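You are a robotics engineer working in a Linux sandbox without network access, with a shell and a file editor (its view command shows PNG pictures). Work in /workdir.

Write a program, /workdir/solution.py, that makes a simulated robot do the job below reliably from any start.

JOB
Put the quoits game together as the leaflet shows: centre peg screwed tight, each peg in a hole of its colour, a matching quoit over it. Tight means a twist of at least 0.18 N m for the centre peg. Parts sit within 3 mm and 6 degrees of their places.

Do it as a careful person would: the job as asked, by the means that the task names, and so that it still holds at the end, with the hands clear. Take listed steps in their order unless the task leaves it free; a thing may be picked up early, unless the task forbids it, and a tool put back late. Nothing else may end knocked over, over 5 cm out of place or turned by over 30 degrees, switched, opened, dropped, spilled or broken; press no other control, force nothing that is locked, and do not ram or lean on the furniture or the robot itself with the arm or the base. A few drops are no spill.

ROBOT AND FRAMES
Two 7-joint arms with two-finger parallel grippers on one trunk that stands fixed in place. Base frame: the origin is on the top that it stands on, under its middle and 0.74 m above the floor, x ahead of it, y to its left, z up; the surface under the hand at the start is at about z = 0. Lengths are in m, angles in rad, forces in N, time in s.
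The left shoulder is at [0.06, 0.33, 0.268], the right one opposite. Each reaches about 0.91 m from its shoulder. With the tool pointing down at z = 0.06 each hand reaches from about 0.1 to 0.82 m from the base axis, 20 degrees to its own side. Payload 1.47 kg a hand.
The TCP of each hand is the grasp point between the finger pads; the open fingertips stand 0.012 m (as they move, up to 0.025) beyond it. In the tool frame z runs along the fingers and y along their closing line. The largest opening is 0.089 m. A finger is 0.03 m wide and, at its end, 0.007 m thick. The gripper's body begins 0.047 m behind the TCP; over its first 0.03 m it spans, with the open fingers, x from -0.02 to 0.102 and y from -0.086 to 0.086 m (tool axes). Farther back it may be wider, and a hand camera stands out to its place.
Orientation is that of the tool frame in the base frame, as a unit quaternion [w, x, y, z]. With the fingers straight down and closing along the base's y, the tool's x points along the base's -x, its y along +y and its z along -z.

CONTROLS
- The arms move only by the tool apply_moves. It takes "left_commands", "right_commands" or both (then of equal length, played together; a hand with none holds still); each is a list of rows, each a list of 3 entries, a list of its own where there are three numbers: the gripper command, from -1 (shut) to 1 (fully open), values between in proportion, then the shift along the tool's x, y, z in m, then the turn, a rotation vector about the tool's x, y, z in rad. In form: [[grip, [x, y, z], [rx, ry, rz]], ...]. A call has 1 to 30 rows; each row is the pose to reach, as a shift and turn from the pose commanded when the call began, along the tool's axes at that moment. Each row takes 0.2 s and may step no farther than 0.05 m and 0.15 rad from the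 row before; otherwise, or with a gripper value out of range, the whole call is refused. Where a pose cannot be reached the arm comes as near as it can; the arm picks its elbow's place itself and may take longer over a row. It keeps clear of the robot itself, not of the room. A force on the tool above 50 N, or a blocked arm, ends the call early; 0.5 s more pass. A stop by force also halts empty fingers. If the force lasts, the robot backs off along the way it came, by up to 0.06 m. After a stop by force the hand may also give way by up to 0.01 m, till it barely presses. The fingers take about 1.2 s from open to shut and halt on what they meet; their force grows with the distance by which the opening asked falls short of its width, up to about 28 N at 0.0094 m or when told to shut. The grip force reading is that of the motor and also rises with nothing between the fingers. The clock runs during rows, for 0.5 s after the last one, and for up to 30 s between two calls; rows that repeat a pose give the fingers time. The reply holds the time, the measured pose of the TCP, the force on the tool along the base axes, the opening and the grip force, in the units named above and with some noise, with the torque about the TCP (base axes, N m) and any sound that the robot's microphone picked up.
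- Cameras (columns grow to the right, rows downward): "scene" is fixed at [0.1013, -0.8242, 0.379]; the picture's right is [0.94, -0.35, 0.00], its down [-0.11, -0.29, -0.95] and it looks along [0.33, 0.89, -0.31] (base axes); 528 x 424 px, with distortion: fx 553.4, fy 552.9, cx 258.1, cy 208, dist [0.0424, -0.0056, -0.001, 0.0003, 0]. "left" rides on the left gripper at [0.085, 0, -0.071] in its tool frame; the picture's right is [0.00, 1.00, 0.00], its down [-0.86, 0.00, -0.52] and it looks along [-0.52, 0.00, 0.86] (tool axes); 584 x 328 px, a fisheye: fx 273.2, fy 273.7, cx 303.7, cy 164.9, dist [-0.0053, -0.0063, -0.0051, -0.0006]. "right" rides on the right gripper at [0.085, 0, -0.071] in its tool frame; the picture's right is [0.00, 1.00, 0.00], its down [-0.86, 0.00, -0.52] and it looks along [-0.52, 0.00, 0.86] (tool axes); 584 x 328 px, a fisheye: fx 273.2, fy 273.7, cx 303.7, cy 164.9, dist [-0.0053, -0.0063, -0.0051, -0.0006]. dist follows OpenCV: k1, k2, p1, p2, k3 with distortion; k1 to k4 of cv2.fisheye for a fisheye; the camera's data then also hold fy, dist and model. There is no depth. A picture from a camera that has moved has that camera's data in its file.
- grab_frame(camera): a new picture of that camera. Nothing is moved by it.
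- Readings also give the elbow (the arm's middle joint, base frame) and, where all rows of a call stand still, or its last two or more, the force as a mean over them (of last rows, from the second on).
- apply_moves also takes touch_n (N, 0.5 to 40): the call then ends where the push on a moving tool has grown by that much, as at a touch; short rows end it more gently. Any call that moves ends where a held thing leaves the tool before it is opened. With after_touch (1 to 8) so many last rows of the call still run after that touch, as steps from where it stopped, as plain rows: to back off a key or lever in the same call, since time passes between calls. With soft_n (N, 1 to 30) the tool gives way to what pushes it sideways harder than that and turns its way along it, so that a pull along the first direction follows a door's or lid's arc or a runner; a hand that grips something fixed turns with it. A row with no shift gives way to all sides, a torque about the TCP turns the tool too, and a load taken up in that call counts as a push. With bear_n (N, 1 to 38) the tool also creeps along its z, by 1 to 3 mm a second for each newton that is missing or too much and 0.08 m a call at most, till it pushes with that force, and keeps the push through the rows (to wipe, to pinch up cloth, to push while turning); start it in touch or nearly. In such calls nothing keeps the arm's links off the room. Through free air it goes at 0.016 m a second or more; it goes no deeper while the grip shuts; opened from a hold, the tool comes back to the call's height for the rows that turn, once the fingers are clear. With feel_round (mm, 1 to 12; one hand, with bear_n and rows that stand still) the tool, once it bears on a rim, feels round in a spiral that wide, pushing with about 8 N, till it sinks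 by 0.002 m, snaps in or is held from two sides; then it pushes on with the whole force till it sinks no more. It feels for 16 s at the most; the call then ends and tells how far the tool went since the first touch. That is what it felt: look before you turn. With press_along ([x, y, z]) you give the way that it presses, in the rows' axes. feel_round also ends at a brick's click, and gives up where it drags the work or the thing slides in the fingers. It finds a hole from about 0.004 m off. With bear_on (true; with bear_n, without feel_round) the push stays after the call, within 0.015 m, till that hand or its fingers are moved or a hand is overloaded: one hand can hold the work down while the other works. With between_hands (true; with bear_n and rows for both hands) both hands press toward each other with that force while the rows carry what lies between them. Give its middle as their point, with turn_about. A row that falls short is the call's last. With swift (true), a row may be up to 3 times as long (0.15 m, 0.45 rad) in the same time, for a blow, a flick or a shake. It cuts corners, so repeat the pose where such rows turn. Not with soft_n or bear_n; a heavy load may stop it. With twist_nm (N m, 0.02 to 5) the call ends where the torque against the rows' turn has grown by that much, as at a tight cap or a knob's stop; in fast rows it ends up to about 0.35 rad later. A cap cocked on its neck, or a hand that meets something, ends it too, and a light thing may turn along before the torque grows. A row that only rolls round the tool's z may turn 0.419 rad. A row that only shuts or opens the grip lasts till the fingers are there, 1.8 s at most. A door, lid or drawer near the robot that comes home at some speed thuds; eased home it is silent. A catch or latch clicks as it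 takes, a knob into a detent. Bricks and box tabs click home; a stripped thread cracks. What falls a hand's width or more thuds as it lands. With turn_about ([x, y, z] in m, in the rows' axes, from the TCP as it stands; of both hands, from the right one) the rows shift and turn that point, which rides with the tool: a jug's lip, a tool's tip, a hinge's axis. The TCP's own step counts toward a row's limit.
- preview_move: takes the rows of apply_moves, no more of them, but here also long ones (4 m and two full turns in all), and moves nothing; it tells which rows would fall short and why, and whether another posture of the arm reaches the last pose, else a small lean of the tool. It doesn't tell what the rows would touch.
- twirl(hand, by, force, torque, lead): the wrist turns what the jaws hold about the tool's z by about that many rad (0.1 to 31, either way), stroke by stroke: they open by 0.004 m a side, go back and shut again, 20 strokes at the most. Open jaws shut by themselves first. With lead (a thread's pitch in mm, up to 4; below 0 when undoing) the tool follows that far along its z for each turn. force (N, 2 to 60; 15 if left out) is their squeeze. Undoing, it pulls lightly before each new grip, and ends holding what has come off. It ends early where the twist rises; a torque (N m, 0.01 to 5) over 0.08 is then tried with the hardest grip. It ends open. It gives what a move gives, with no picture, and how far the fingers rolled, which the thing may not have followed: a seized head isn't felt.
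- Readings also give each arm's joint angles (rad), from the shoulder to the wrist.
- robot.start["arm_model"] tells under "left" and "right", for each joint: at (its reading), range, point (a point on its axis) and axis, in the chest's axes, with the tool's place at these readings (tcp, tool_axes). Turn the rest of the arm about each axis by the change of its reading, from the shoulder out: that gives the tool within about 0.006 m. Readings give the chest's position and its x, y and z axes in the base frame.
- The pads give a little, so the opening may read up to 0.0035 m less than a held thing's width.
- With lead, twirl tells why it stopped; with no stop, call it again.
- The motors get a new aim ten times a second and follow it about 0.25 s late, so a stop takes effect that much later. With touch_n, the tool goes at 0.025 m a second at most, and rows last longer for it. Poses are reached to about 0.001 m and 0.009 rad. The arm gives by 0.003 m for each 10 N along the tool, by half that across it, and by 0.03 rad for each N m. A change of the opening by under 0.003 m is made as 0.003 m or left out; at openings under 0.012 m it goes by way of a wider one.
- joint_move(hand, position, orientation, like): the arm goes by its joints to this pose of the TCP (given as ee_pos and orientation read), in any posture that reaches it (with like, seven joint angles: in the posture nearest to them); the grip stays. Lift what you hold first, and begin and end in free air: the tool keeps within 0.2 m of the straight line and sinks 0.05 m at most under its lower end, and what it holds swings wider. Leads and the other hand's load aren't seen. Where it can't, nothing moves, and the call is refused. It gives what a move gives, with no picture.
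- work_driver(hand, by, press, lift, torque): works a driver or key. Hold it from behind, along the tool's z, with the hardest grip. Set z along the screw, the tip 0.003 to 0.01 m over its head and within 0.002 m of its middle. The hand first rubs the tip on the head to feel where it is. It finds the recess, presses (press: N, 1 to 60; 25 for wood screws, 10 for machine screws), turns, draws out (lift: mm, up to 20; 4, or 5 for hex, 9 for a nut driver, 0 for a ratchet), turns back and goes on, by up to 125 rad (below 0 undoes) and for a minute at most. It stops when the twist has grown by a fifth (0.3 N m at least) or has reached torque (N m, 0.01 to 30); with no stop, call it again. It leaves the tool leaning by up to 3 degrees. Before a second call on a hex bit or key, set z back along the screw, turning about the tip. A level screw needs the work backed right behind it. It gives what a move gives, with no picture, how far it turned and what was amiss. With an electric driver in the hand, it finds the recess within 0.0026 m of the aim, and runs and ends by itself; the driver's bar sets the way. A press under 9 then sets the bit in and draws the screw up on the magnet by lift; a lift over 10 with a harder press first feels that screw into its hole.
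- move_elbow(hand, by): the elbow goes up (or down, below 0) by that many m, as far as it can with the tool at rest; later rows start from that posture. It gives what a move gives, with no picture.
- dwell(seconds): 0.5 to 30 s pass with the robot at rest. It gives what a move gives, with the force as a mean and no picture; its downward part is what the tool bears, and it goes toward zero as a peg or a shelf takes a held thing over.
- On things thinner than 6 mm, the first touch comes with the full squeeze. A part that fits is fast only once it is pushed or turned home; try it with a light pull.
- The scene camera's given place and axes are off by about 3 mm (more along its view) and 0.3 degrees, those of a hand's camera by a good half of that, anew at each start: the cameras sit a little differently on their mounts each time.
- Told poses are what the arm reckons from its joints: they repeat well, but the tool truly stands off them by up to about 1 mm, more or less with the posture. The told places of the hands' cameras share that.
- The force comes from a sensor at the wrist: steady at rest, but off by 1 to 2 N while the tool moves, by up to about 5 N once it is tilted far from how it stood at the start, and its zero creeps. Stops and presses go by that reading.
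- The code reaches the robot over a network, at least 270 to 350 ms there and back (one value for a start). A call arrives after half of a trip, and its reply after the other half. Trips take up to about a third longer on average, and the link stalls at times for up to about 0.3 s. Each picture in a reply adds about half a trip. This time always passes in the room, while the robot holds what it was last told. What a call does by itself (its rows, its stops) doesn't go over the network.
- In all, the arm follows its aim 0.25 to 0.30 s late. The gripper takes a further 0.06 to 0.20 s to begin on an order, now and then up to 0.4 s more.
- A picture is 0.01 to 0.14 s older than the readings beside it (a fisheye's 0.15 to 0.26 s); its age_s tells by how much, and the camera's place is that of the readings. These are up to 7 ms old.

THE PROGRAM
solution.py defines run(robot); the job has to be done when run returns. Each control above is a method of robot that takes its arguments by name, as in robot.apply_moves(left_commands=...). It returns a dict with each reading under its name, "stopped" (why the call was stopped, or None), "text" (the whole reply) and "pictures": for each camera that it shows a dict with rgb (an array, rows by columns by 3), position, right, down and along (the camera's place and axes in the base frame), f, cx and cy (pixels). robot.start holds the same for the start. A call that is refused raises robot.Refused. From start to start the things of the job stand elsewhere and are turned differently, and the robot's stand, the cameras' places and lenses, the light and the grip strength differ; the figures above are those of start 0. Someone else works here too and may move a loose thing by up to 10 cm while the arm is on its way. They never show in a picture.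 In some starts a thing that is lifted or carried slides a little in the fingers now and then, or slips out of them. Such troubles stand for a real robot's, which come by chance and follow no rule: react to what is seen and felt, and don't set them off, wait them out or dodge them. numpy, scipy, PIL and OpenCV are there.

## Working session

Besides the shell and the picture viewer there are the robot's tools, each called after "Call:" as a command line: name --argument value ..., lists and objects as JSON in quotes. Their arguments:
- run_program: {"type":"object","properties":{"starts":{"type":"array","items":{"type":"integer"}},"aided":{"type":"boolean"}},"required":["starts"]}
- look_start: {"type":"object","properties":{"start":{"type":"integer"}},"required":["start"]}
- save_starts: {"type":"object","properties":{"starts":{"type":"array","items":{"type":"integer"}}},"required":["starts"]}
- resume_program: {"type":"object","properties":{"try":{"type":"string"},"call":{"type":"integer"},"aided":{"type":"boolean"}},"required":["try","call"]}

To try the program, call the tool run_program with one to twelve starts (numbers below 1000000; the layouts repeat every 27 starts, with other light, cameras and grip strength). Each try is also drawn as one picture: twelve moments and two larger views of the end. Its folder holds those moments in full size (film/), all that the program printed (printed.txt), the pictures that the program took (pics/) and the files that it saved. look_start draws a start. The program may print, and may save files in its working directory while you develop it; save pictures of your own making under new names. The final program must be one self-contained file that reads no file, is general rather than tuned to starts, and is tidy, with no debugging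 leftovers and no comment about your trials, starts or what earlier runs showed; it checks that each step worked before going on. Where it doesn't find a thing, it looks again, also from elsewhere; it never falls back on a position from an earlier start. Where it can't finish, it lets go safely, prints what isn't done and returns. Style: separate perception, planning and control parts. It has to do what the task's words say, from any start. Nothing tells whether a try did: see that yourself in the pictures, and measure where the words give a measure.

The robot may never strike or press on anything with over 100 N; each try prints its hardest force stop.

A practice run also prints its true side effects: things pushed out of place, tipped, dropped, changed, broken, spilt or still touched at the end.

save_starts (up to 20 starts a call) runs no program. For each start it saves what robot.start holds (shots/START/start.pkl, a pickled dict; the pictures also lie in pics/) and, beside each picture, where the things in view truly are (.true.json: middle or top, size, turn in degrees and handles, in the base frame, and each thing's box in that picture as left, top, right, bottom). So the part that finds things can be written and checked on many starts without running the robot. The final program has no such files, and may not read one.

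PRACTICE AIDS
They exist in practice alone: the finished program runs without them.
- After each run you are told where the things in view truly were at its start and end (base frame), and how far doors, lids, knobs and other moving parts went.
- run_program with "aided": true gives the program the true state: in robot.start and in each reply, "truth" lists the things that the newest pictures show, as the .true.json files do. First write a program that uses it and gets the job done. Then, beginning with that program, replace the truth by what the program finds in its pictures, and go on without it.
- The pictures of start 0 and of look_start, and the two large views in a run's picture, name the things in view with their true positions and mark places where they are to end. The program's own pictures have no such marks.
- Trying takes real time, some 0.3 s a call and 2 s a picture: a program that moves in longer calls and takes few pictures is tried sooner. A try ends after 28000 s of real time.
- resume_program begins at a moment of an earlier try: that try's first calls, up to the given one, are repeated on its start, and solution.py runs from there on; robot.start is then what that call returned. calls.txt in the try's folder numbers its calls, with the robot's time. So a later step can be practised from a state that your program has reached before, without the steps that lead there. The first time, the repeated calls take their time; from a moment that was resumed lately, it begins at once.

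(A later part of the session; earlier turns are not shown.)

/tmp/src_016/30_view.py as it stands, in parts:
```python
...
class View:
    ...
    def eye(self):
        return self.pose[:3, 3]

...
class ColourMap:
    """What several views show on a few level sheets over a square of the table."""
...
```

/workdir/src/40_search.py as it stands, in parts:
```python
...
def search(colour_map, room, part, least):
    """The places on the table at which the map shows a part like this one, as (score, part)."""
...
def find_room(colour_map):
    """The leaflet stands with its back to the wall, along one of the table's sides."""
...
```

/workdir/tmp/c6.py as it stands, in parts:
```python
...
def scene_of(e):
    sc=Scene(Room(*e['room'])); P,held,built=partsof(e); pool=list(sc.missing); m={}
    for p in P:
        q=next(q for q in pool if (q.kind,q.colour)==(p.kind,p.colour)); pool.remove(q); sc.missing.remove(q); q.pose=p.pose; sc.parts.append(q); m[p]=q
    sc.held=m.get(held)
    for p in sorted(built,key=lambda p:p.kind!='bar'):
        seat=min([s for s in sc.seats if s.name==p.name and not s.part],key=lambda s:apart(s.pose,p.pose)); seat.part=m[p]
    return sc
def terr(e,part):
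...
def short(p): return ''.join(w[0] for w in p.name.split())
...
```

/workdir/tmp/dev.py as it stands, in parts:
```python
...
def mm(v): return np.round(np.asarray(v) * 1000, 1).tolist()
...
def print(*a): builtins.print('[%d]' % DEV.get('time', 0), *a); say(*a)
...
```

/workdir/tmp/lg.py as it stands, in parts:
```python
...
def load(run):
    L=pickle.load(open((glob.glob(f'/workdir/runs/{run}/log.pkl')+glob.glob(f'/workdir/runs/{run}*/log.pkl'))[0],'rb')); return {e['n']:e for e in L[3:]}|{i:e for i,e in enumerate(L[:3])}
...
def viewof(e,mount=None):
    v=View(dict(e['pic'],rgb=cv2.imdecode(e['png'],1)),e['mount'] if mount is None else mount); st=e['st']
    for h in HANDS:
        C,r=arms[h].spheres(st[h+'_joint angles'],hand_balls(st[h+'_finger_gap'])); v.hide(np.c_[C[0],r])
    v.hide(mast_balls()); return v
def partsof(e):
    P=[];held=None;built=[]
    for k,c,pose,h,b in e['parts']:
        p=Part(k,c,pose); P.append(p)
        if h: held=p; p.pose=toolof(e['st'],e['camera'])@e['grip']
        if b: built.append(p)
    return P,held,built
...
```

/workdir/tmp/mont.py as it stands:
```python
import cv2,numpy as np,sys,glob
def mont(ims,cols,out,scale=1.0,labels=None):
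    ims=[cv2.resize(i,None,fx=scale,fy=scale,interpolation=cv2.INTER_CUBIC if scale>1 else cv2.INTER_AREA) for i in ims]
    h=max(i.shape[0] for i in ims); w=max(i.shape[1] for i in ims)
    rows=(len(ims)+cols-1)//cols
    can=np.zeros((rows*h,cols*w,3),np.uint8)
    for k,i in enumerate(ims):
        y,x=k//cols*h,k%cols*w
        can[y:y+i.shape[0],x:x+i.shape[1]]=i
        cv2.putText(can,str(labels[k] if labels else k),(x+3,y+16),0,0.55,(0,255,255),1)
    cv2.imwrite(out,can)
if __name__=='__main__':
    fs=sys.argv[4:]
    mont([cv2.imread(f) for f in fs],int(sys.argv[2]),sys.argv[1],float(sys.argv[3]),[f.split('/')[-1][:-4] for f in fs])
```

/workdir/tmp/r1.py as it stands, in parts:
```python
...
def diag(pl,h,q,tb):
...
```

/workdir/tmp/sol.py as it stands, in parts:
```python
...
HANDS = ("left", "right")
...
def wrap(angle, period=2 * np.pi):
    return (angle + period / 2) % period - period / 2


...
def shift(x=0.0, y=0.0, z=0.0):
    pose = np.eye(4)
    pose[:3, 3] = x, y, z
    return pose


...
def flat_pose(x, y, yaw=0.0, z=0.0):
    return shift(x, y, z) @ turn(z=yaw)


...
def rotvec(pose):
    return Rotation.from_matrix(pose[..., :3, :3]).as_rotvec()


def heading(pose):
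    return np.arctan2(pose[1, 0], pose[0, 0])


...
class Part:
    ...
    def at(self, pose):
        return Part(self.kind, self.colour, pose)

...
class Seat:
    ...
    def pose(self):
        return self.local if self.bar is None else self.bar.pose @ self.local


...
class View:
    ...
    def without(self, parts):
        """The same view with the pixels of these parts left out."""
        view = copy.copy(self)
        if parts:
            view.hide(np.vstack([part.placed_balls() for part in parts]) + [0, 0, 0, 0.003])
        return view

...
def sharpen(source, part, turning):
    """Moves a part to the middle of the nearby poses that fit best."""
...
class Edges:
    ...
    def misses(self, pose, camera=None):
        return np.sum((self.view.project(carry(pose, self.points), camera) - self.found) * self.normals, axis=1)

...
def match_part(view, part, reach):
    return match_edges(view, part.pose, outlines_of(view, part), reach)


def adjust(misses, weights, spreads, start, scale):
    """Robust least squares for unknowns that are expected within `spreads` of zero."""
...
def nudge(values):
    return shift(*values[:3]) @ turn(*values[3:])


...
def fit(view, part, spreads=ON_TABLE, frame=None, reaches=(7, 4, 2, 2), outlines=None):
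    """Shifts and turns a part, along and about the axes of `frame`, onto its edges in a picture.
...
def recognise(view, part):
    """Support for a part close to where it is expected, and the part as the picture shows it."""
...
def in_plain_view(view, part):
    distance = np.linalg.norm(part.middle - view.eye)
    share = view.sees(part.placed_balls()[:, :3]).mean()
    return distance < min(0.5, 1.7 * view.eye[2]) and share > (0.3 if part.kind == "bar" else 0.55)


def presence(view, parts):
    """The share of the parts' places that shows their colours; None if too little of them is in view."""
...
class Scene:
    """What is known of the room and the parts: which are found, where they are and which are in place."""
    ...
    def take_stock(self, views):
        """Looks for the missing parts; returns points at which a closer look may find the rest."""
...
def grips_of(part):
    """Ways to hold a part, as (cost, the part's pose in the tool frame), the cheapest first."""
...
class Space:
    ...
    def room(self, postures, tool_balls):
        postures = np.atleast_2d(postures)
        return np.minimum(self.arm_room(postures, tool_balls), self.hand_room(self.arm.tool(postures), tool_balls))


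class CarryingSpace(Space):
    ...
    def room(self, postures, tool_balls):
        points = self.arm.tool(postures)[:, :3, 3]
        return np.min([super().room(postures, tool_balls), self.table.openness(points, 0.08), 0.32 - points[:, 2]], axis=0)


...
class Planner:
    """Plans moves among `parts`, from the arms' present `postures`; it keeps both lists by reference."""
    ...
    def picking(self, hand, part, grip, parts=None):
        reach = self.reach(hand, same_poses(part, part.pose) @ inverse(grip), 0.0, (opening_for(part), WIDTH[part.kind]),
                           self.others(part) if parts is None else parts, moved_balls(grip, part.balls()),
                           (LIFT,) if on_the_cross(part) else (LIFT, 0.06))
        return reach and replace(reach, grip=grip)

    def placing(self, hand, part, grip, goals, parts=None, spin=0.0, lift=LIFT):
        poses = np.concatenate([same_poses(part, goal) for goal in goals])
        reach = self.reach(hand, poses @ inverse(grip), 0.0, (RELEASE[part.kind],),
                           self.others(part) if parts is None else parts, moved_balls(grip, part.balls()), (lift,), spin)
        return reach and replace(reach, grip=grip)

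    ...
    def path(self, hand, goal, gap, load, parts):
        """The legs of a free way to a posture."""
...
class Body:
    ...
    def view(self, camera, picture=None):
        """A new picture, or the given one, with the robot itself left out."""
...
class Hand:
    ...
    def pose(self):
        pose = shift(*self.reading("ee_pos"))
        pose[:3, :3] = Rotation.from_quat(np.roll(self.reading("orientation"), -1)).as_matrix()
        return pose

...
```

```bash
cd /workdir; sed -n '3p' runs/018_start47/diag.txt; cd tmp; python3 lg.py 018_start47 0,1,2,3,5,7,9,10,11 3 584; python3 - <<'E'
from c6 import *
L=load('018_start47')
for t in L[11]['truth']: print(t['name'],t['centre'],t.get('yaw'))
E
```

```text
      lb[0.435 0.218] ub[0.561 0.565] cp[0.304 0.435]L rp[0.694 0.4  ] rp[0.71  0.395] bp[0.632 0.323] bp[0.726 0.439] rq[0.296 0.256] rq[0.114 0.102] bq[ 0.253 -0.049] bq[ 0.147 -0.164] h[ 0.122 -0.483]
lower bar [0.5, 0.327, 0.028] 15.0
upper bar [0.561, 0.565, 0.01] -86.0
blue peg [0.727, 0.439, 0.055] -129.0
blue quoit [0.249, -0.051, 0.007] -40.0
red peg [0.696, 0.4, 0.055] -129.0
red quoit [0.11, 0.102, 0.007] 72.0
red peg [0.664, 0.361, 0.055] -129.0
red quoit [0.294, 0.256, 0.007] 142.0
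blue peg [0.633, 0.322, 0.055] -129.0
blue quoit [0.144, -0.168, 0.007] -113.0
centre peg [0.302, 0.436, 0.014] 180.0
peg holder [0.68, 0.38, 0.011] -129.0
leaflet [0.555, -0.024, 0.133] -139.0
```

View /workdir/tmp/a.jpg

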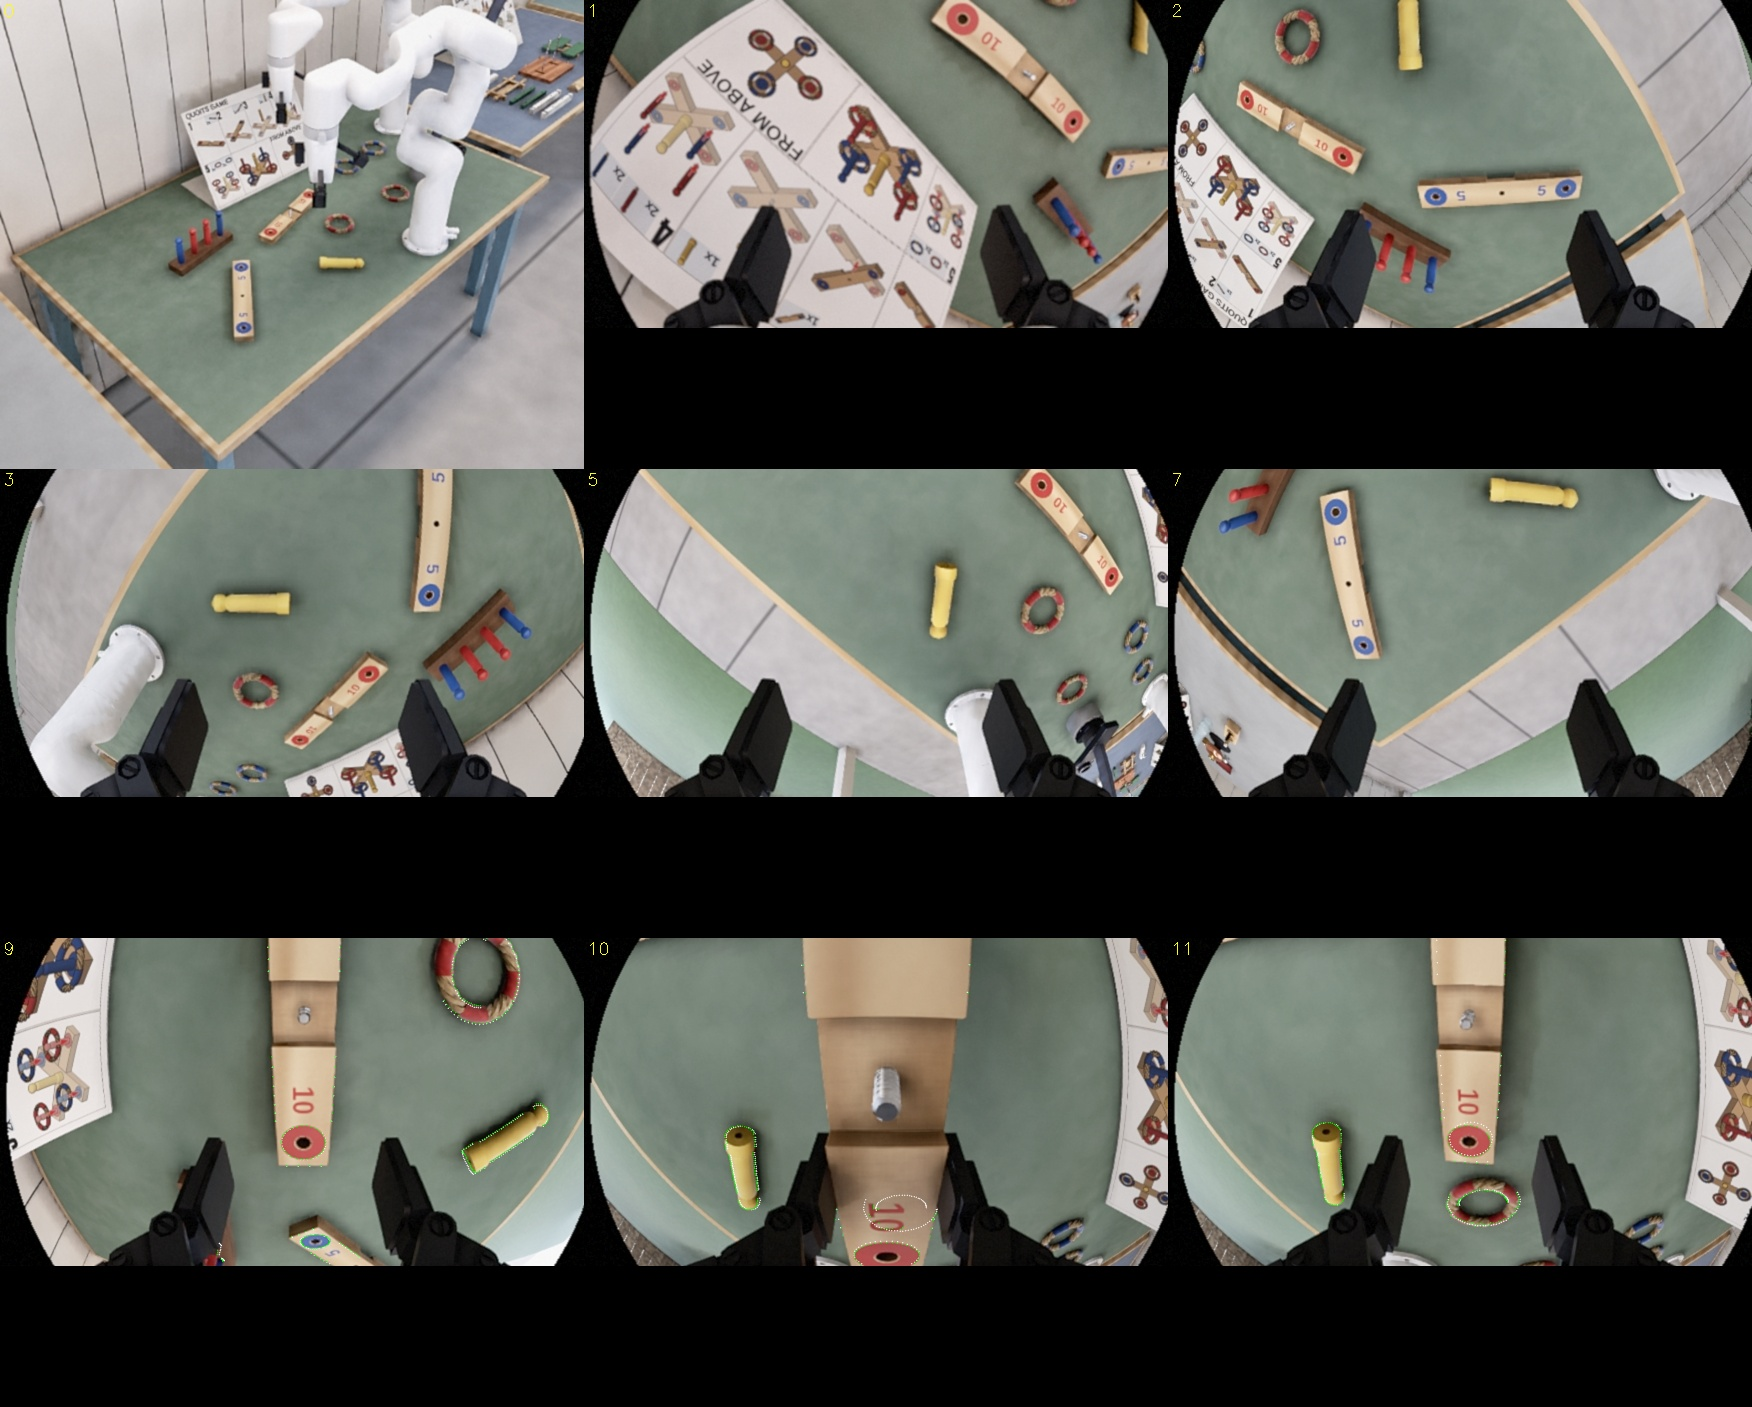

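```bash
cd /workdir/tmp; sed -n 1,59p ../src/30_view.py; sed -n 100,169p ../src/40_search.py; cat > sv.py <<'E'
from c6 import *
import os
def survey_of(run):
    L=pickle.load(open(f'/workdir/runs/{run}/log.pkl','rb'))[:9]
    views=[viewof(e,np.eye(4)) for e in L]
    truth={}
    for e in L[3:]:
        for t in e['truth']: truth[(t['name'],round(t['centre'][0],2),round(t['centre'][1],2))]=t
    return views,dict(truth=list(truth.values()))
def runs():
    seen={}
    for d in sorted(glob.glob('/workdir/runs/0*_start*')):
        r=os.path.basename(d)
        if int(r[:3])>=13 and r[:3] not in('015','017') and os.path.exists(d+'/log.pkl'): seen[int(r.split('start')[1])]=r
    return list(seen.values())
if __name__=='__main__':
  for run in sys.argv[1:] or runs():
    views,e=survey_of(run)
    if not e['truth']: continue
    sc=Scene(find_room(ColourMap(views,(0.25,0),0.95,0.004))); sc.take_stock(views)
    cm=ColourMap(views,sc.room.table[:3,3],0.82,0.004)
    hs=search(cm,sc.room,sc.holder.at(np.eye(4)),0.12)
    out=[]
    for p in sc.parts:
        T=[t for t in e['truth'] if t['name'].endswith(p.name)]
        d=min([np.linalg.norm((p.middle-t['centre'])[:2]) for t in T],default=9)
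        if d>.006: out.append('%s %.0f'%(short(p),d*1e3))
    print(run,'missing',[short(p) for p in sc.missing],out,'holder',sorted([(round(s,2),terr(e,h)) for s,h in hs],reverse=True)[:2],flush=True)
E
time python3 sv.py
```

```text
# =============================================================================
# PERCEPTION
# =============================================================================

# ---- Pictures ---------------------------------------------------------------

COLOURS = ("red", "blue", "yellow", "wood", "brown", "mat", "pale")


def ramp(value, low, high):
    return np.clip((value - low) / (high - low), 0, 1)


def colour_shares(rgb):
    """How much each pixel has of each of COLOURS. The green mat serves as the white balance."""
    log = np.log(cv2.GaussianBlur(rgb.astype(np.float32), (0, 0), 0.6) + 8)
    red, blue, light = log[..., 0] - log[..., 1], log[..., 2] - log[..., 1], log.mean(axis=-1)
    green = (red + blue < -0.15) & (red < 0.08) & (blue < 0.1) & (blue > -0.6) & (light > 3.6)
    mat = [np.median(c[green]) for c in (red, blue, light)] if green.mean() > 0.03 else (-0.08, -0.18, 4.7)
    red, blue, light = red - mat[0], blue - mat[1], light - mat[2]
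    lit = ramp(light, -2.2, -1.7)
    is_red = ramp(red + np.minimum(blue, 0), 0.55, 0.8)
    is_blue = ramp(blue - 0.5 * np.maximum(red, 0), 0.28, 0.48) * lit
    is_yellow = ramp(-blue - red, -0.02, 0.1) * ramp(-blue, 0.2, 0.3)
    is_wood = ramp(red - blue, 0.12, 0.22) * ramp(red, 0.09, 0.16) * (1 - is_red) * (1 - is_yellow)
    is_brown = is_wood * ramp(red, 0.3, 0.42) * ramp(-light, -0.1, 0.15)
    is_mat = (1 - ramp(np.hypot(red, blue), 0.08, 0.15)) * lit * ramp(-light, -0.6, -0.4)
    is_pale = (1 - ramp(np.hypot(red - 0.12, blue - 0.16), 0.1, 0.2)) * ramp(light, -0.3, 0.1)
    return np.stack([is_red, is_blue, is_yellow, is_wood, is_brown, is_mat, is_pale], axis=-1).astype(np.float32)


def pixels_at(image, uv):
    """Bilinear samples of an image at any array of pixel positions."""
    flat = uv.reshape(-1, 2).astype(np.float32)
    padded = np.resize(flat, (-(-len(flat) // 1024), 1024, 2))
    image = image.reshape(image.shape[:2] + (-1,))
    values = [cv2.remap(image[..., k:k + 4], padded, None, cv2.INTER_LINEAR).reshape(padded.size // 2, -1)
              for k in range(0, image.shape[2], 4)]
    return np.hstack(values)[:len(flat)].reshape(uv.shape[:-1] + (-1,))


class View:
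    """A picture with its camera. `mount` corrects the camera's given pose."""

    def __init__(self, picture, mount=np.eye(4)):
        self.rgb = np.asarray(picture["rgb"], np.float32)
        self.given = shift(*picture["position"])
        axes = np.transpose([picture["right"], picture["down"], picture["along"]])
        self.given[:3, :3] = Rotation.from_matrix(axes).as_matrix()
        self.pose = self.given @ mount
        self.focal = np.array([picture["f"], picture.get("fy", picture["f"])])
        self.centre = np.array([picture["cx"], picture["cy"]])
        self.fisheye = picture.get("model") == "fisheye"
        self.dist = list(picture.get("dist", [0.0] * 5))
        self.shares = colour_shares(self.rgb)
        rows, columns = np.indices(self.rgb.shape[:2])
        self.offsets = (np.stack([columns, rows], axis=-1) - self.centre) / self.focal
        self.usable = (np.linalg.norm(self.offsets, axis=-1) < 1.0).astype(np.float32)
        self.usable[[0, -1]] = self.usable[:, [0, -1]] = 0
    for step in (0.003, 0.0015):
        moves = lattice(step * np.arange(-2, 3), step * np.arange(-2, 3), 8 * step * np.arange(-2, 3) if turning else [0])
        centred = shift(*-part.middle[:2]) @ part.pose
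        poses = np.array([flat_pose(*move) @ centred for move in moves + [*part.middle[:2], 0]])
        scores = likeness(source, part, poses)
        move = np.average(moves, axis=0, weights=(scores / (scores.max() + 1e-9)) ** 8 + 1e-12)
        part = part.at(flat_pose(*(move + [*part.middle[:2], 0])) @ centred)
    return scores.max(), part


# ---- Search for the table and the leaflet -----------------------------------

def find_table(colour_map):
    """Pose and half size of the rectangle round the mat on which the robot stands."""
    sheet = colour_map.sheet(0)
    mat = ndimage.binary_opening(sheet[..., COLOURS.index("mat")] > 0.6, iterations=3)
    labels, count = ndimage.label(mat)
    places = lattice(colour_map.xs, colour_map.ys, [0]).reshape(*mat.shape, 3)
    close = np.linalg.norm(places - [0.2, 0, 0], axis=-1) < 0.4
    if not (mat & close).any():
        raise Trouble("the table is not in view")
    mat = labels == np.argmax(np.bincount(labels[mat & close], minlength=count + 1))
    rim = places[ndimage.binary_dilation(mat, iterations=5) & (sheet[..., COLOURS.index("wood")] > 0.4)]

    def straightness(yaw):
        cells = np.round((carry(turn(z=-yaw), rim)[:, :2] + 3) / (2 * colour_map.cell)).astype(int)
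        return sum(np.sum(np.bincount(cells[:, axis]) ** 3.0) for axis in (0, 1))

    frame = turn(z=max(np.radians(np.arange(0, 90, 0.5)), key=straightness))
    low, high = np.percentile(carry(frame.T, places[mat])[:, :2], [0.2, 99.8], axis=0)
    return frame @ shift(*(low + high) / 2), (high - low) / 2


def leaflet_likeness(views, poses):
    """The leaflet's face is pale and hides the mat from every view; mat shows close round its foot."""
    width, depth, height = LEAFLET

    def on_face(xs, rises):
        return lattice(xs, [0], rises) @ [[1, 0, 0], [0, 1, 0], [0, depth, height]] - [0, depth / 2, 0]

    def most(points, colour):
        points = points @ poses[:, :3, :3].transpose(0, 2, 1) + poses[:, None, :3, 3]
        samples = [view.sample(points) for view in views]
        return np.max([shares[..., COLOURS.index(colour)] * (weight > 0.1) for shares, weight in samples], axis=0).mean(axis=1)

    across, inner, outer = np.linspace(-0.2, 0.2, 7), width / 2 - 0.008, width / 2 + 0.012
    foot, sides = on_face(across, [0.025]), on_face([-inner, inner], [0.05, 0.15, 0.3])
    return ((1 - most(foot, "mat")) * most(foot, "pale") * (1 - most(sides, "mat")) * (0.3 + 0.7 * most(sides, "pale"))
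            * most(lattice(across, [-depth / 2 - 0.012], [0]), "mat")
            * (0.3 + 0.7 * most(on_face([-outer, outer], [0.05, 0.15, 0.3]), "mat")))


def find_room(colour_map):
    """The leaflet stands with its back to the wall, along one of the table's sides."""
    table, half_size = find_table(colour_map)
    best = (0.0, None)
    for quarter in range(4):
        frame, half = table @ turn(z=quarter * np.pi / 2), np.roll(half_size, quarter)
        places = lattice(np.arange(0.15 - half[0], half[0] - 0.15, 0.02), half[1] - np.arange(0.06, 0.24, 0.012), [0])
        poses = frame @ flat_poses(places, np.radians([-8, -4, 0, 4, 8]))
        if len(poses):
            leaflet = poses[np.argmax(leaflet_likeness(colour_map.views, poses))]
            steps = np.arange(-3, 4)
            poses = leaflet @ flat_poses(lattice(0.005 * steps, 0.003 * steps, [0]), 0.015 * steps)
            scores = leaflet_likeness(colour_map.views, poses)
            if scores.max() > best[0]:
                best = (scores.max(), Room(frame, half, poses[np.argmax(scores)]))
    if best[0] < 0.15:
        raise Trouble("the leaflet is not in view")
    return best[1]
014_start16 missing ['bp'] ['h 9000'] holder [(0.75, '?'), (0.47, '?')]
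014_start2 missing [] [] holder [(0.82, '[-5.2,-1.4,0.0]y3.3'), (0.58, '[38.3,30.7,-0.0]y3.4')]
014_start21 missing [] [] holder [(0.91, '[0.6,-1.2,0.0]y-0.1'), (0.54, '[13.3,68.3,0.0]y-0.2')]
014_start9 missing [] ['h 6'] holder [(0.8, '[-5.2,-3.0,0.0]y1.1'), (0.52, '[29.9,41.4,-0.0]y1.2')]
016_start27 missing [] ['rq 8', 'bq 9', 'bq 10', 'h 6'] holder [(0.83, '[4.5,-4.2,-0.0]y-2.4'), (0.55, '[-6.9,51.9,0.0]y-2.8')]
016_start28 missing [] ['rp 14', 'rp 19', 'rq 7'] holder [(0.72, '[-1.3,5.7,-0.0]y0.5'), (0.6, '[11.4,-51.8,-0.0]y0.6')]
016_start30 missing [] ['rq 6', 'bq 7'] holder [(0.9, '[1.9,-4.8,0.0]y-0.1'), (0.55, '[-16.9,52.5,-0.0]y0.0')]
016_start31 missing [] ['rq 6'] holder [(0.85, '[1.6,1.2,-0.0]y3.7'), (0.55, '[8.4,-56.2,0.0]y4.2')]
016_start32 missing [] ['rq 6'] holder [(0.84, '[0.8,2.0,-0.0]y1.1'), (0.52, '[-27.5,-49.8,-0.0]y1.2')]
016_start35 missing ['ub'] [] holder [(0.85, '[1.4,1.7,0.0]y4.3'), (0.65, '[-485.0,28.2,-0.0]y-84.7')]
016_start37 missing ['rq'] [] holder [(0.83, '[-4.2,-3.8,-0.0]y2.7'), (0.64, '[-541.5,-855.8,-0.0]y73.5')]
016_start38 missing [] ['rq 7', 'bq 7', 'bq 8'] holder [(0.75, '[3.8,-0.3,0.0]y-2.6'), (0.46, '[71.9,-11.0,0.0]y-2.6')]
016_start40 missing [] [] holder [(0.7, '[-2.3,3.3,-0.0]y5.2'), (0.5, '[12.9,60.7,0.0]y5.7')]
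016_start41 missing ['rp', 'rp'] ['h 9000'] holder [(0.76, '?'), (0.54, '?')]
016_start42 missing [] ['bp 6'] holder [(0.77, '[-2.1,3.7,0.0]y-0.8'), (0.56, '[18.9,-56.4,-0.0]y-0.7')]
016_start43 missing [] ['bp 11', 'h 9000'] holder [(0.74, '?'), (0.49, '?')]
018_start29 missing [] ['bq 6'] holder [(0.85, '[-0.6,0.0,0.0]y3.0'), (0.53, '[45.0,34.4,-0.0]y3.4')]
018_start33 missing [] [] holder [(0.92, '[2.1,-3.3,-0.0]y0.7'), (0.59, '[2.8,52.5,0.0]y1.0')]
018_start34 missing [] ['bp 6', 'bp 10'] holder [(0.82, '[3.6,3.6,0.0]y0.1'), (0.53, '[16.5,-67.2,0.0]y-0.2')]
018_start36 missing [] [] holder [(0.87, '[-4.1,-3.4,-0.0]y0.9'), (0.55, '[-501.8,-794.8,0.0]y61.2')]
018_start39 missing [] ['rq 7', 'bq 6'] holder [(0.84, '[-3.5,-1.3,0.0]y4.1'), (0.56, '[42.1,31.2,-0.0]y4.4')]
018_start44 missing [] [] holder [(0.84, '[-4.1,-1.0,0.0]y-0.1'), (0.55, '[34.9,42.4,-0.0]y0.0')]
018_start45 missing [] [] holder [(0.81, '[-3.7,-1.3,0.0]y-3.3'), (0.52, '[-70.1,-27.9,-0.0]y-3.4')]
018_start46 missing [] [] holder [(0.87, '[2.9,-0.3,-0.0]y-0.9'), (0.5, '[38.2,65.3,0.0]y-0.7')]
018_start47 missing [] ['rp 15', 'h 1026'] holder [(0.77, '[-561.1,-859.4,-0.0]y88.9'), (0.74, '[-2.8,2.3,0.0]y-0.8')]
018_start48 missing [] [] holder [(0.88, '[-0.3,-1.6,0.0]y-0.0'), (0.52, '[11.1,62.9,-0.0]y0.0')]
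018_start49 missing [] [] holder [(0.79, '[-2.7,-0.4,0.0]y3.7'), (0.48, '[22.5,69.5,0.0]y4.1')]
018_start50 missing [] ['h 7'] holder [(0.79, '[1.0,-6.5,-0.0]y-0.1'), (0.53, '[9.7,50.3,-0.0]y-0.1')]
real	2m39.225s
user	2m42.348s
sys	0m3.745s
```

```bash
cd /workdir/tmp; grep -n -A14 "BRING \[\[0.575, 0.25" ../runs/018_start44/diag.txt | cut -c1-170; python3 lg.py 018_start44 0,18,19,20 4 480; cat > p1.py <<'E'
from c6 import *
L=load('018_start44'); e=L[20]; sc=scene_of(e)
pl=Planner(arms,sc.room,sc.parts,{h:np.array(e['st'][h+'_joint angles']) for h in HANDS})
cp=sc.centre; print(cp.pose.round(3), sc.room.leaflet[:2,3], np.degrees(heading(sc.room.leaflet)))
for h in HANDS:
  for c,g in grips_of(cp):
    a=pl.picking(h,cp,g); b=pl.placing(h,cp,g,[sc.seats[2].pose])
    print(h,c,a and round(a.cost,1),b and round(b.cost,1))
E
python3 p1.py
```

```text
38:[ 138 p17 c58]  BRING [[0.575, 0.25]]
39-[ 142 p18 c60]   in hand 0.63 d [0.8, 0.2, -1.2] rot [0.0, -0.0, 0.0] origin moved [0.8, 0.2, -1.2] [-0.6,-1.0,1.0]
40-[ 142 p18 c60]   track 
41-[ 144 p18 c61]   q [ 0.5  0.4  0.   1.8 -0.9  1.4 -0.9]
42-[ 151 p18 c63]    touch True [0.9, -0.2, 0.7] F [-0.5, -0.8, 0.2]
43-[ 151 p18 c63]   let go at [575.9, 249.8, 0.0] F [-0.5, -0.8, 0.2]
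44-[ 155 p19 c66]   track 
45-[ 158 p20 c68]   stock 1 missing []
46-[ 158 p20 c68] SHIFT centre peg
47-[ 158 p20 c68] SHIFT red quoit
48-[ 158 p20 c68] TAKE red quoit left cost 1.1 at [0.472 0.097 0.01 ] tilt 50 q [ 1.2  0.6 -0.4  1.7 -0.4  1.6  2.5]
49-[ 171 p21 c73]   track rq[0.1,-0.1,0.0] bq[-0.3,0.6,0.0] rq[0.2,-0.1,0.0]
50-[ 182 p21 c77]   took True 0.0127 27.9
51-[ 182 p21 c77]  BRING [[0.45, 0.15]]
52-[ 183 p22 c79]   in hand 0.54 moved [0.0, 0.0, 0.0] [0.6,-0.1,-1.3]t1/0.0
[[1. 0. 0. 0.]
 [0. 1. 0. 0.]
 [0. 0. 1. 0.]
 [0. 0. 0. 1.]] [ 0.62895392 -0.00554253] -131.00000000000003
left 0 None 0.1
left 0.7 None 0.3
left 1.0 None 0.1
left 1.6 None 0.5
left 2.2 None 0.2
right 0 None None
right 0.7 None None
right 1.0 None None
right 1.6 None None
right 2.2 None None
```

View /workdir/tmp/a.jpg

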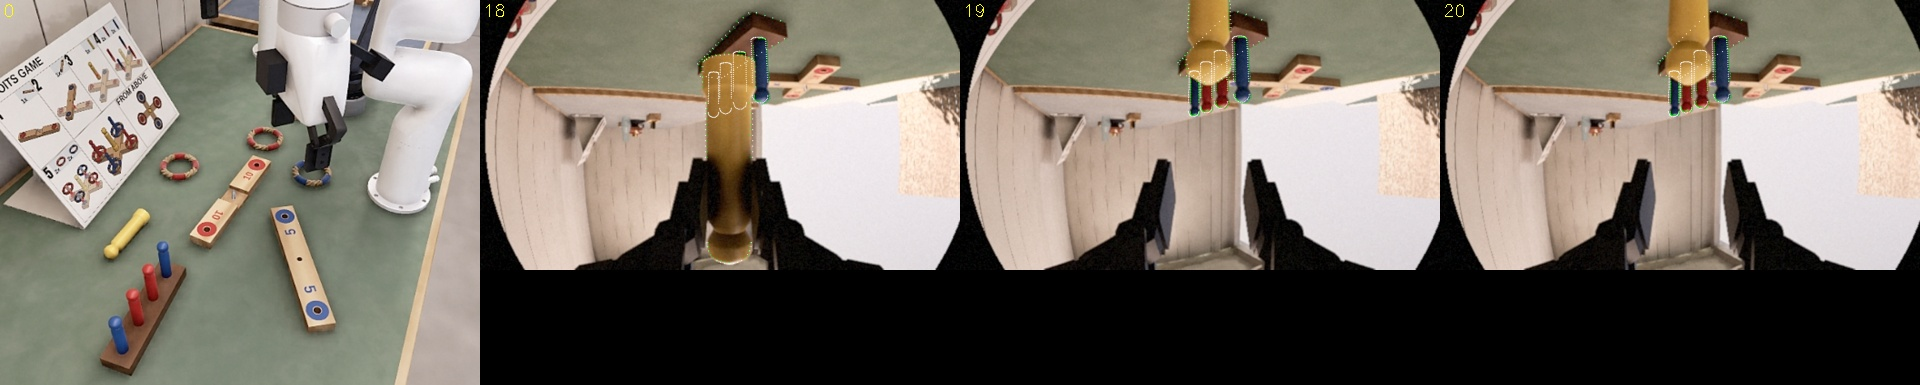

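```bash
cd /workdir/tmp; python3 - <<'E'
from c6 import *
L=load('018_start44'); sc=scene_of(L[21]); print(sc.centre.pose.round(3), terr(L[19],sc.centre))
e=L[19]; sc=scene_of(e); v=viewof(e); cp=sc.centre
print(in_plain_view(v,cp), recognise(v,cp)[0], sharpen(v,cp,False)[0], fit(v,cp)[0], presence(v,[cp]), v.eye)
import glob
for d in sorted(glob.glob('/workdir/runs/01[68]_start*')):
    t=open(d+'/diag.txt').read().split('\n')
    for i,l in enumerate(t):
        if 'TAKE centre' in l and 'SHIFT centre' in t[i-1]:
            j=next((k for k in range(i,len(t)) if 'let go' in t[k]),None)
            if j: print(d[-11:],t[j+1][14:90],'|',t[j+2][14:60])
E
```

```text
[[-0.011 -0.861  0.509  0.624]
 [-0.019  0.509  0.861  0.403]
 [-1.     0.    -0.022  0.016]
 [ 0.     0.     0.     1.   ]] [76.5,202.1,-44.7]t0/91.3
False 0.0 0.0 0.8648648648648649 1.0 [0.54419305 0.13201504 0.15273204]
016_start27    track  |   LOOK AT [0.27 0.05 0.  ]
016_start27    track  |   LOOK AT [0.27 0.05 0.  ]
016_start30    track cp[-4.6,-6.5,-0.5] |  TAKE centre peg right cost 0.3 at [ 0.421 -0.
016_start31    track rq[0.6,0.3,0.0] cp[1.2,-0.1,1.3]t91/91.3 |  SHIFT centre peg
016_start31    track rq[0.6,0.3,0.0] cp[1.2,-0.1,1.3]t91/91.3 |  SHIFT centre peg
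016_start31    track rq[1.7,0.9,0.0] |   LOOK AT [ 0.25 -0.05  0.  ]
016_start32    track cp[-1.2,-3.9,-0.5] |  TAKE centre peg left cost 0.3 at [0.625 0.346
016_start35    track  |   LOOK AT [ 0.2 -0.2  0. ]
016_start37    track cp[-3.9,2.2,-0.5] |  TAKE centre peg left cost 0.3 at [0.398 0.251
016_start38    track cp[-5.4,-2.0,-0.5] |  TAKE centre peg right cost 0.3 at [0.272 0.15
016_start38    track cp[-5.4,-2.0,-0.5] |  TAKE centre peg right cost 0.3 at [0.272 0.15
016_start40 ]   track cp[1.5,-1.0,1.3]t91/91.3 | ] SHIFT centre peg
016_start40 ]   track cp[1.5,-1.0,1.3]t91/91.3 | ] SHIFT centre peg
016_start40 ]   track cp[-2.5,2.6,-0.5] | ] TAKE centre peg left cost 0.2 at [0.373 0.20
016_start41    track cp[0.2,-1.3,-0.5] |  TAKE centre peg left cost 0.3 at [0.35  0.701
016_start42    track cp[-4.5,6.4,-0.5] |  TAKE centre peg left cost 0.4 at [0.297 0.104
016_start42    track cp[-4.5,6.4,-0.5] |  TAKE centre peg left cost 0.4 at [0.297 0.104
016_start42    track cp[-4.5,6.4,-0.5] |  TAKE centre peg left cost 0.4 at [0.297 0.104
016_start43    track cp[-1.6,1.8,-0.5] |  TAKE centre peg left cost 0.3 at [ 0.224 -0.0
018_start29    track cp[2.1,-3.3,-0.5] |  TAKE centre peg left cost 0.3 at [ 0.374 -0.2
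018_start34    track cp[-1.5,-1.2,-0.5] |  TAKE centre peg left cost 0.3 at [0.348 0.473
018_start36    track cp[-1.3,-5.1,-0.5] |  TAKE centre peg left cost 0.3 at [0.624 0.295
018_start39    track h[-0.2,-0.3,0.0]y0.6 cp[-2.4,-5.3,-0.5] |  TAKE centre peg left cost 0.4 at [0.525 0.52 
018_start44    track  |    stock 1 missing []
018_start44    track  |    stock 1 missing []
018_start45    track cp[-0.0,-3.1,-0.5] |  TAKE centre peg left cost 0.4 at [0.575 0.546
018_start46    track cp[-11.0,-2.9,-0.5] |  TAKE centre peg left cost 0.3 at [ 0.34  -0.1
018_start47 ]   track rq[-0.3,-1.7,0.0] | ]   stock 1 missing ['centre peg']
018_start47 ]   track lb[1.3,-20.5,-12.0]y-13.2t7/0.0 bq[2.9,1.7,0.0] cp[-0.9,-0.1,-0.5] | ] SHIFT lower bar
018_start47 ]   track bq[0.8,0.8,0.0] cp[-0.9,0.0,-0.5] | ] SHIFT lower bar
018_start47 ]   track rq[0.6,-0.3,0.0] bq[2.8,1.4,0.0] cp[-1.0,0.3,-0.5] | ] SHIFT lower bar
018_start47 ]   track rq[0.7,-0.1,0.0] bq[2.1,0.4,0.0] cp[-0.8,0.2,-0.5] | ] SHIFT lower bar
018_start48    track lb[-1.6,1.2,0.0]y-0.2 cp[-4.2,5.1,-0.5] |  TAKE centre peg left cost 0.3 at [0.422 0.155
018_start49    track cp[-1.7,-4.4,-0.5] |  TAKE centre peg left cost 0.4 at [0.249 0.049
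018_start50    track  |    stock 1 missing []
```

```bash
cd /workdir/tmp; cat > m1.py <<'E'
from c6 import *
from sv import runs
# mount from all empty-handed close views of bars, each view with its own bar pose tied to the truth
def best_mount(L,cam):
    items=[]
    for n,e in L.items():
        if n<9 or e['camera']!=cam or not e['truth']: continue
        P,held,built=partsof(e)
        if len(built)>7 or len(items)>22: continue
        v=viewof(e).without([p for p in P if p.kind!='bar' or p is held and False])
        for p in P:
            if p.kind!='bar' or p is held or np.linalg.norm(p.middle-v.eye)>.35 or (held and held.kind=='bar'): continue
            t=[t for t in e['truth'] if t['name']==p.name]
            if not t or t[0]['tilt']: continue
            yaw=heading(p.pose)+wrap(np.radians(t[0]['yaw'])-heading(p.pose),np.pi)
            items.append((v,p.at(flat_pose(*t[0]['centre'][:2],yaw))))
    if len(items)<3: return None
    vals=np.zeros(6+3*len(items))
    for reach in (6,3,2):
        E=[]
        for k,(v,p) in enumerate(items):
            v.pose=v.given@nudge(vals[:6]); E.append(match_part(v,p.at(p.pose@flat_pose(*vals[6+3*k:9+3*k])),reach))
        vals=adjust(lambda x:np.concatenate([e.misses(items[k][1].pose@flat_pose(*x[6+3*k:9+3*k]),e.view.given@nudge(x[:6])) for k,e in enumerate(E) if len(e.points)]),.2*np.concatenate([e.weights for e in E]),np.r_[[.003]*3,[.005]*3,[.0008,.0008,.007]*len(items)],vals,.4*reach)
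    return vals[:6],len(items)
if __name__=='__main__':
  out={}
  for run in sys.argv[1:] or runs():
    L=load(run)
    for cam in HANDS:
        r=best_mount(L,cam)
        if r is None: continue
        m=[e['mount'] for n,e in L.items() if n>8 and e['camera']==cam][0]; c=np.r_[m[:3,3],rotvec(m)]
        print(run,cam[0],r[1],'best',mm(r[0]),'first',mm(c),flush=True); out[run,cam]=(r[0],c)
  pickle.dump(out,open('m1.pkl','wb'))
  B=np.array([b for b,c in out.values()]);C=np.array([c for b,c in out.values()])
  print('mean',mm(B.mean(0)),'sd',mm(B.std(0)),'err mean',mm((C-B).mean(0)),'sd',mm((C-B).std(0)))
E
time python3 m1.py 018_start33 018_start34 018_start36 018_start39 018_start45 018_start46 018_start48 018_start49 018_start50 018_start29 016_start27 016_start30 016_start32 016_start35 016_start37 016_start38
```

```text
018_start33 l 7 best [-0.2, -2.1, 1.0, -1.3, -0.8, 1.0] first [0.4, -0.9, 0.7, 2.3, -0.1, -0.1]
018_start33 r 19 best [-1.6, -1.6, 5.0, 1.0, 2.6, -2.0] first [-0.7, 0.4, -0.7, -1.5, -0.2, 0.1]
018_start34 l 24 best [-0.2, 0.5, 4.4, -1.8, -1.4, -2.7] first [0.0, 0.0, 0.0, 0.0, 0.0, 0.0]
018_start36 l 23 best [-0.9, 2.1, 1.3, 3.5, 1.2, 3.9] first [-0.5, 0.9, 2.1, -2.0, 0.9, 0.8]
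018_start39 l 23 best [0.3, -0.2, 3.8, 3.0, 1.4, -1.0] first [0.4, -1.2, 4.1, -1.2, -0.8, -0.7]
018_start39 r 11 best [0.9, 1.6, -5.2, -0.6, 3.6, 1.4] first [1.8, 0.7, -3.9, -1.1, 2.8, 0.9]
018_start45 l 24 best [1.7, 0.2, 0.9, -2.3, 2.7, 0.1] first [1.8, 0.7, 0.8, -1.8, 2.1, 0.6]
018_start45 r 10 best [0.4, -0.3, 0.6, 0.4, -0.7, -1.1] first [0.7, -0.1, -0.2, 0.7, 0.6, 0.2]
018_start46 l 23 best [0.5, -0.3, 0.1, -1.1, 0.9, -0.7] first [0.9, 0.2, 0.7, -0.8, 1.5, 0.5]
018_start46 r 6 best [0.1, 1.7, 0.7, -1.5, 2.1, -2.9] first [1.9, 0.3, 0.4, 0.1, 1.0, -0.1]
018_start48 l 24 best [0.4, -1.9, -1.7, -2.0, 1.7, -1.6] first [0.8, -0.7, -0.7, 1.6, 1.6, 0.6]
018_start48 r 18 best [-2.1, 0.5, -0.0, 0.2, 2.0, -0.8] first [-1.4, 0.4, 0.1, -0.7, 0.6, 0.9]
018_start49 l 23 best [-0.5, -1.3, 1.4, -5.1, 0.0, -3.2] first [-0.4, 0.3, 0.7, -1.0, -0.7, -0.2]
018_start50 l 23 best [1.0, -0.7, 0.8, -2.1, -2.6, -1.4] first [0.9, 0.4, 0.6, -0.7, -0.3, -0.6]
018_start29 l 23 best [1.6, -0.2, 0.6, -3.6, 6.5, 1.2] first [2.5, 0.6, 0.9, -1.6, 3.5, 1.1]
018_start29 r 24 best [1.6, -1.5, -1.2, -5.3, 0.3, -1.1] first [1.2, -0.2, -1.2, -2.5, 1.5, 0.7]
016_start27 r 24 best [-1.4, -1.4, -1.9, -10.3, 0.7, -7.0] first [-0.4, 0.5, -1.6, -1.8, -0.2, -0.1]
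016_start30 r 24 best [-1.6, -0.2, -3.5, -3.7, 4.4, -2.5] first [-0.1, 0.1, -3.5, -2.0, -0.6, -0.4]
016_start32 l 23 best [-0.6, -1.5, -0.1, -4.6, 2.7, 3.3] first [-0.2, 0.1, -0.2, -1.2, 0.2, -0.1]
016_start35 l 23 best [0.4, -2.1, 2.6, -2.4, -1.5, -3.7] first [0.5, -0.7, -0.1, 0.1, -1.3, -1.0]
016_start35 r 24 best [1.8, -1.1, 2.3, -0.9, 5.0, -6.6] first [1.9, -0.5, 0.2, 1.3, 1.2, -0.1]
016_start37 l 23 best [1.7, -1.4, 1.8, -2.5, 1.9, -1.7] first [1.6, 0.1, 1.1, -1.0, 2.4, 0.7]
016_start37 r 20 best [1.9, 0.4, 0.8, 1.0, -0.2, 7.5] first [0.7, -0.2, 0.2, -0.1, 1.5, 0.7]
016_start38 l 4 best [0.4, 1.4, -3.4, -1.8, -1.6, 3.8] first [0.9, 0.3, -1.7, -2.3, 2.3, 1.3]
016_start38 r 24 best [-1.0, 0.1, -2.5, 2.4, -5.3, -0.7] first [-1.4, 0.1, -2.4, 0.2, -2.6, -1.4]
mean [0.2, -0.4, 0.3, -1.7, 1.0, -0.7] sd [1.2, 1.2, 2.4, 2.9, 2.5, 3.1] err mean [0.4, 0.4, -0.5, 1.0, -0.3, 0.9] sd [0.6, 1.0, 1.6, 2.8, 2.1, 2.9]
real	0m46.712s
user	1m8.045s
sys	0m0.852s
```

```bash
cd /workdir/tmp; cat > m2.py <<'E'
from c6 import *
B=pickle.load(open('m1.pkl','rb'))
def depth_of(view,part):
    """misfit along the camera's view for one part"""
    vals=np.zeros(4); base=view.pose
    for reach in (5,3,2):
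        view.pose=base@shift(z=vals[0])
        E=match_part(view,part.at(part.pose@flat_pose(*vals[1:])),reach)
        if E.weights.sum()<25: view.pose=base; return None
        vals=adjust(lambda v:E.misses(part.pose@flat_pose(*v[1:]),base@shift(z=v[0])),E.weights,(.004,.01,.01,.05),vals,.4*reach)
    s=np.mean((E.weights>.2)&(np.abs(E.misses(part.pose@flat_pose(*vals[1:]),base@shift(z=vals[0])))<1.2))
    view.pose=base
    return vals[0],s,E.weights.sum()
rows=[]
for (run,cam),(best,first) in B.items():
    L=load(run); line=[]
    for n,e in L.items():
        if n<9 or e['camera']!=cam: continue
        P,held,built=partsof(e); v=viewof(e).without([p for p in P if p is held or p in built and p.kind!='bar'])
        for p in P:
            d=np.linalg.norm(p.middle-v.eye)
            if p is held or p.kind not in('bar','quoit') or p.kind=='quoit' and p in built or d>.3: continue
            r=depth_of(v,p)
            if r and r[1]>.5: rows.append((len(set(x[0] for x in rows)|{0}) and hash((run,cam))%100000,n,p.kind=='bar',held is not None,d,v.eye[2],(first[2]+r[0]-best[2])*1e3,r[1],r[2]))
A=np.array(rows,float); np.save('m2.npy',A)
for name,m in (('bar far',(A[:,2]==1)&(A[:,5]>.15)),('bar near',(A[:,2]==1)&(A[:,5]<=.15)),('quoit',(A[:,2]==0)&(A[:,4]<.22)),('quoit far',(A[:,2]==0)&(A[:,4]>.22))):
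    per=[A[m&(A[:,0]==k),6].mean() for k in set(A[m,0])]
    print(name,m.sum(),'mean %.1f sd %.1f'%(A[m,6].mean(),A[m,6].std()),'per camera sd %.1f'%np.std(per))
E
time python3 m2.py
```

```text
bar far 1344 mean -0.2 sd 1.4 per camera sd 0.5
bar near 30 mean 0.1 sd 1.3 per camera sd 1.0
quoit 29 mean -0.7 sd 2.4 per camera sd 2.1
quoit far 266 mean -1.0 sd 1.8 per camera sd 0.9
real	1m33.288s
user	1m33.503s
sys	0m1.011s
```

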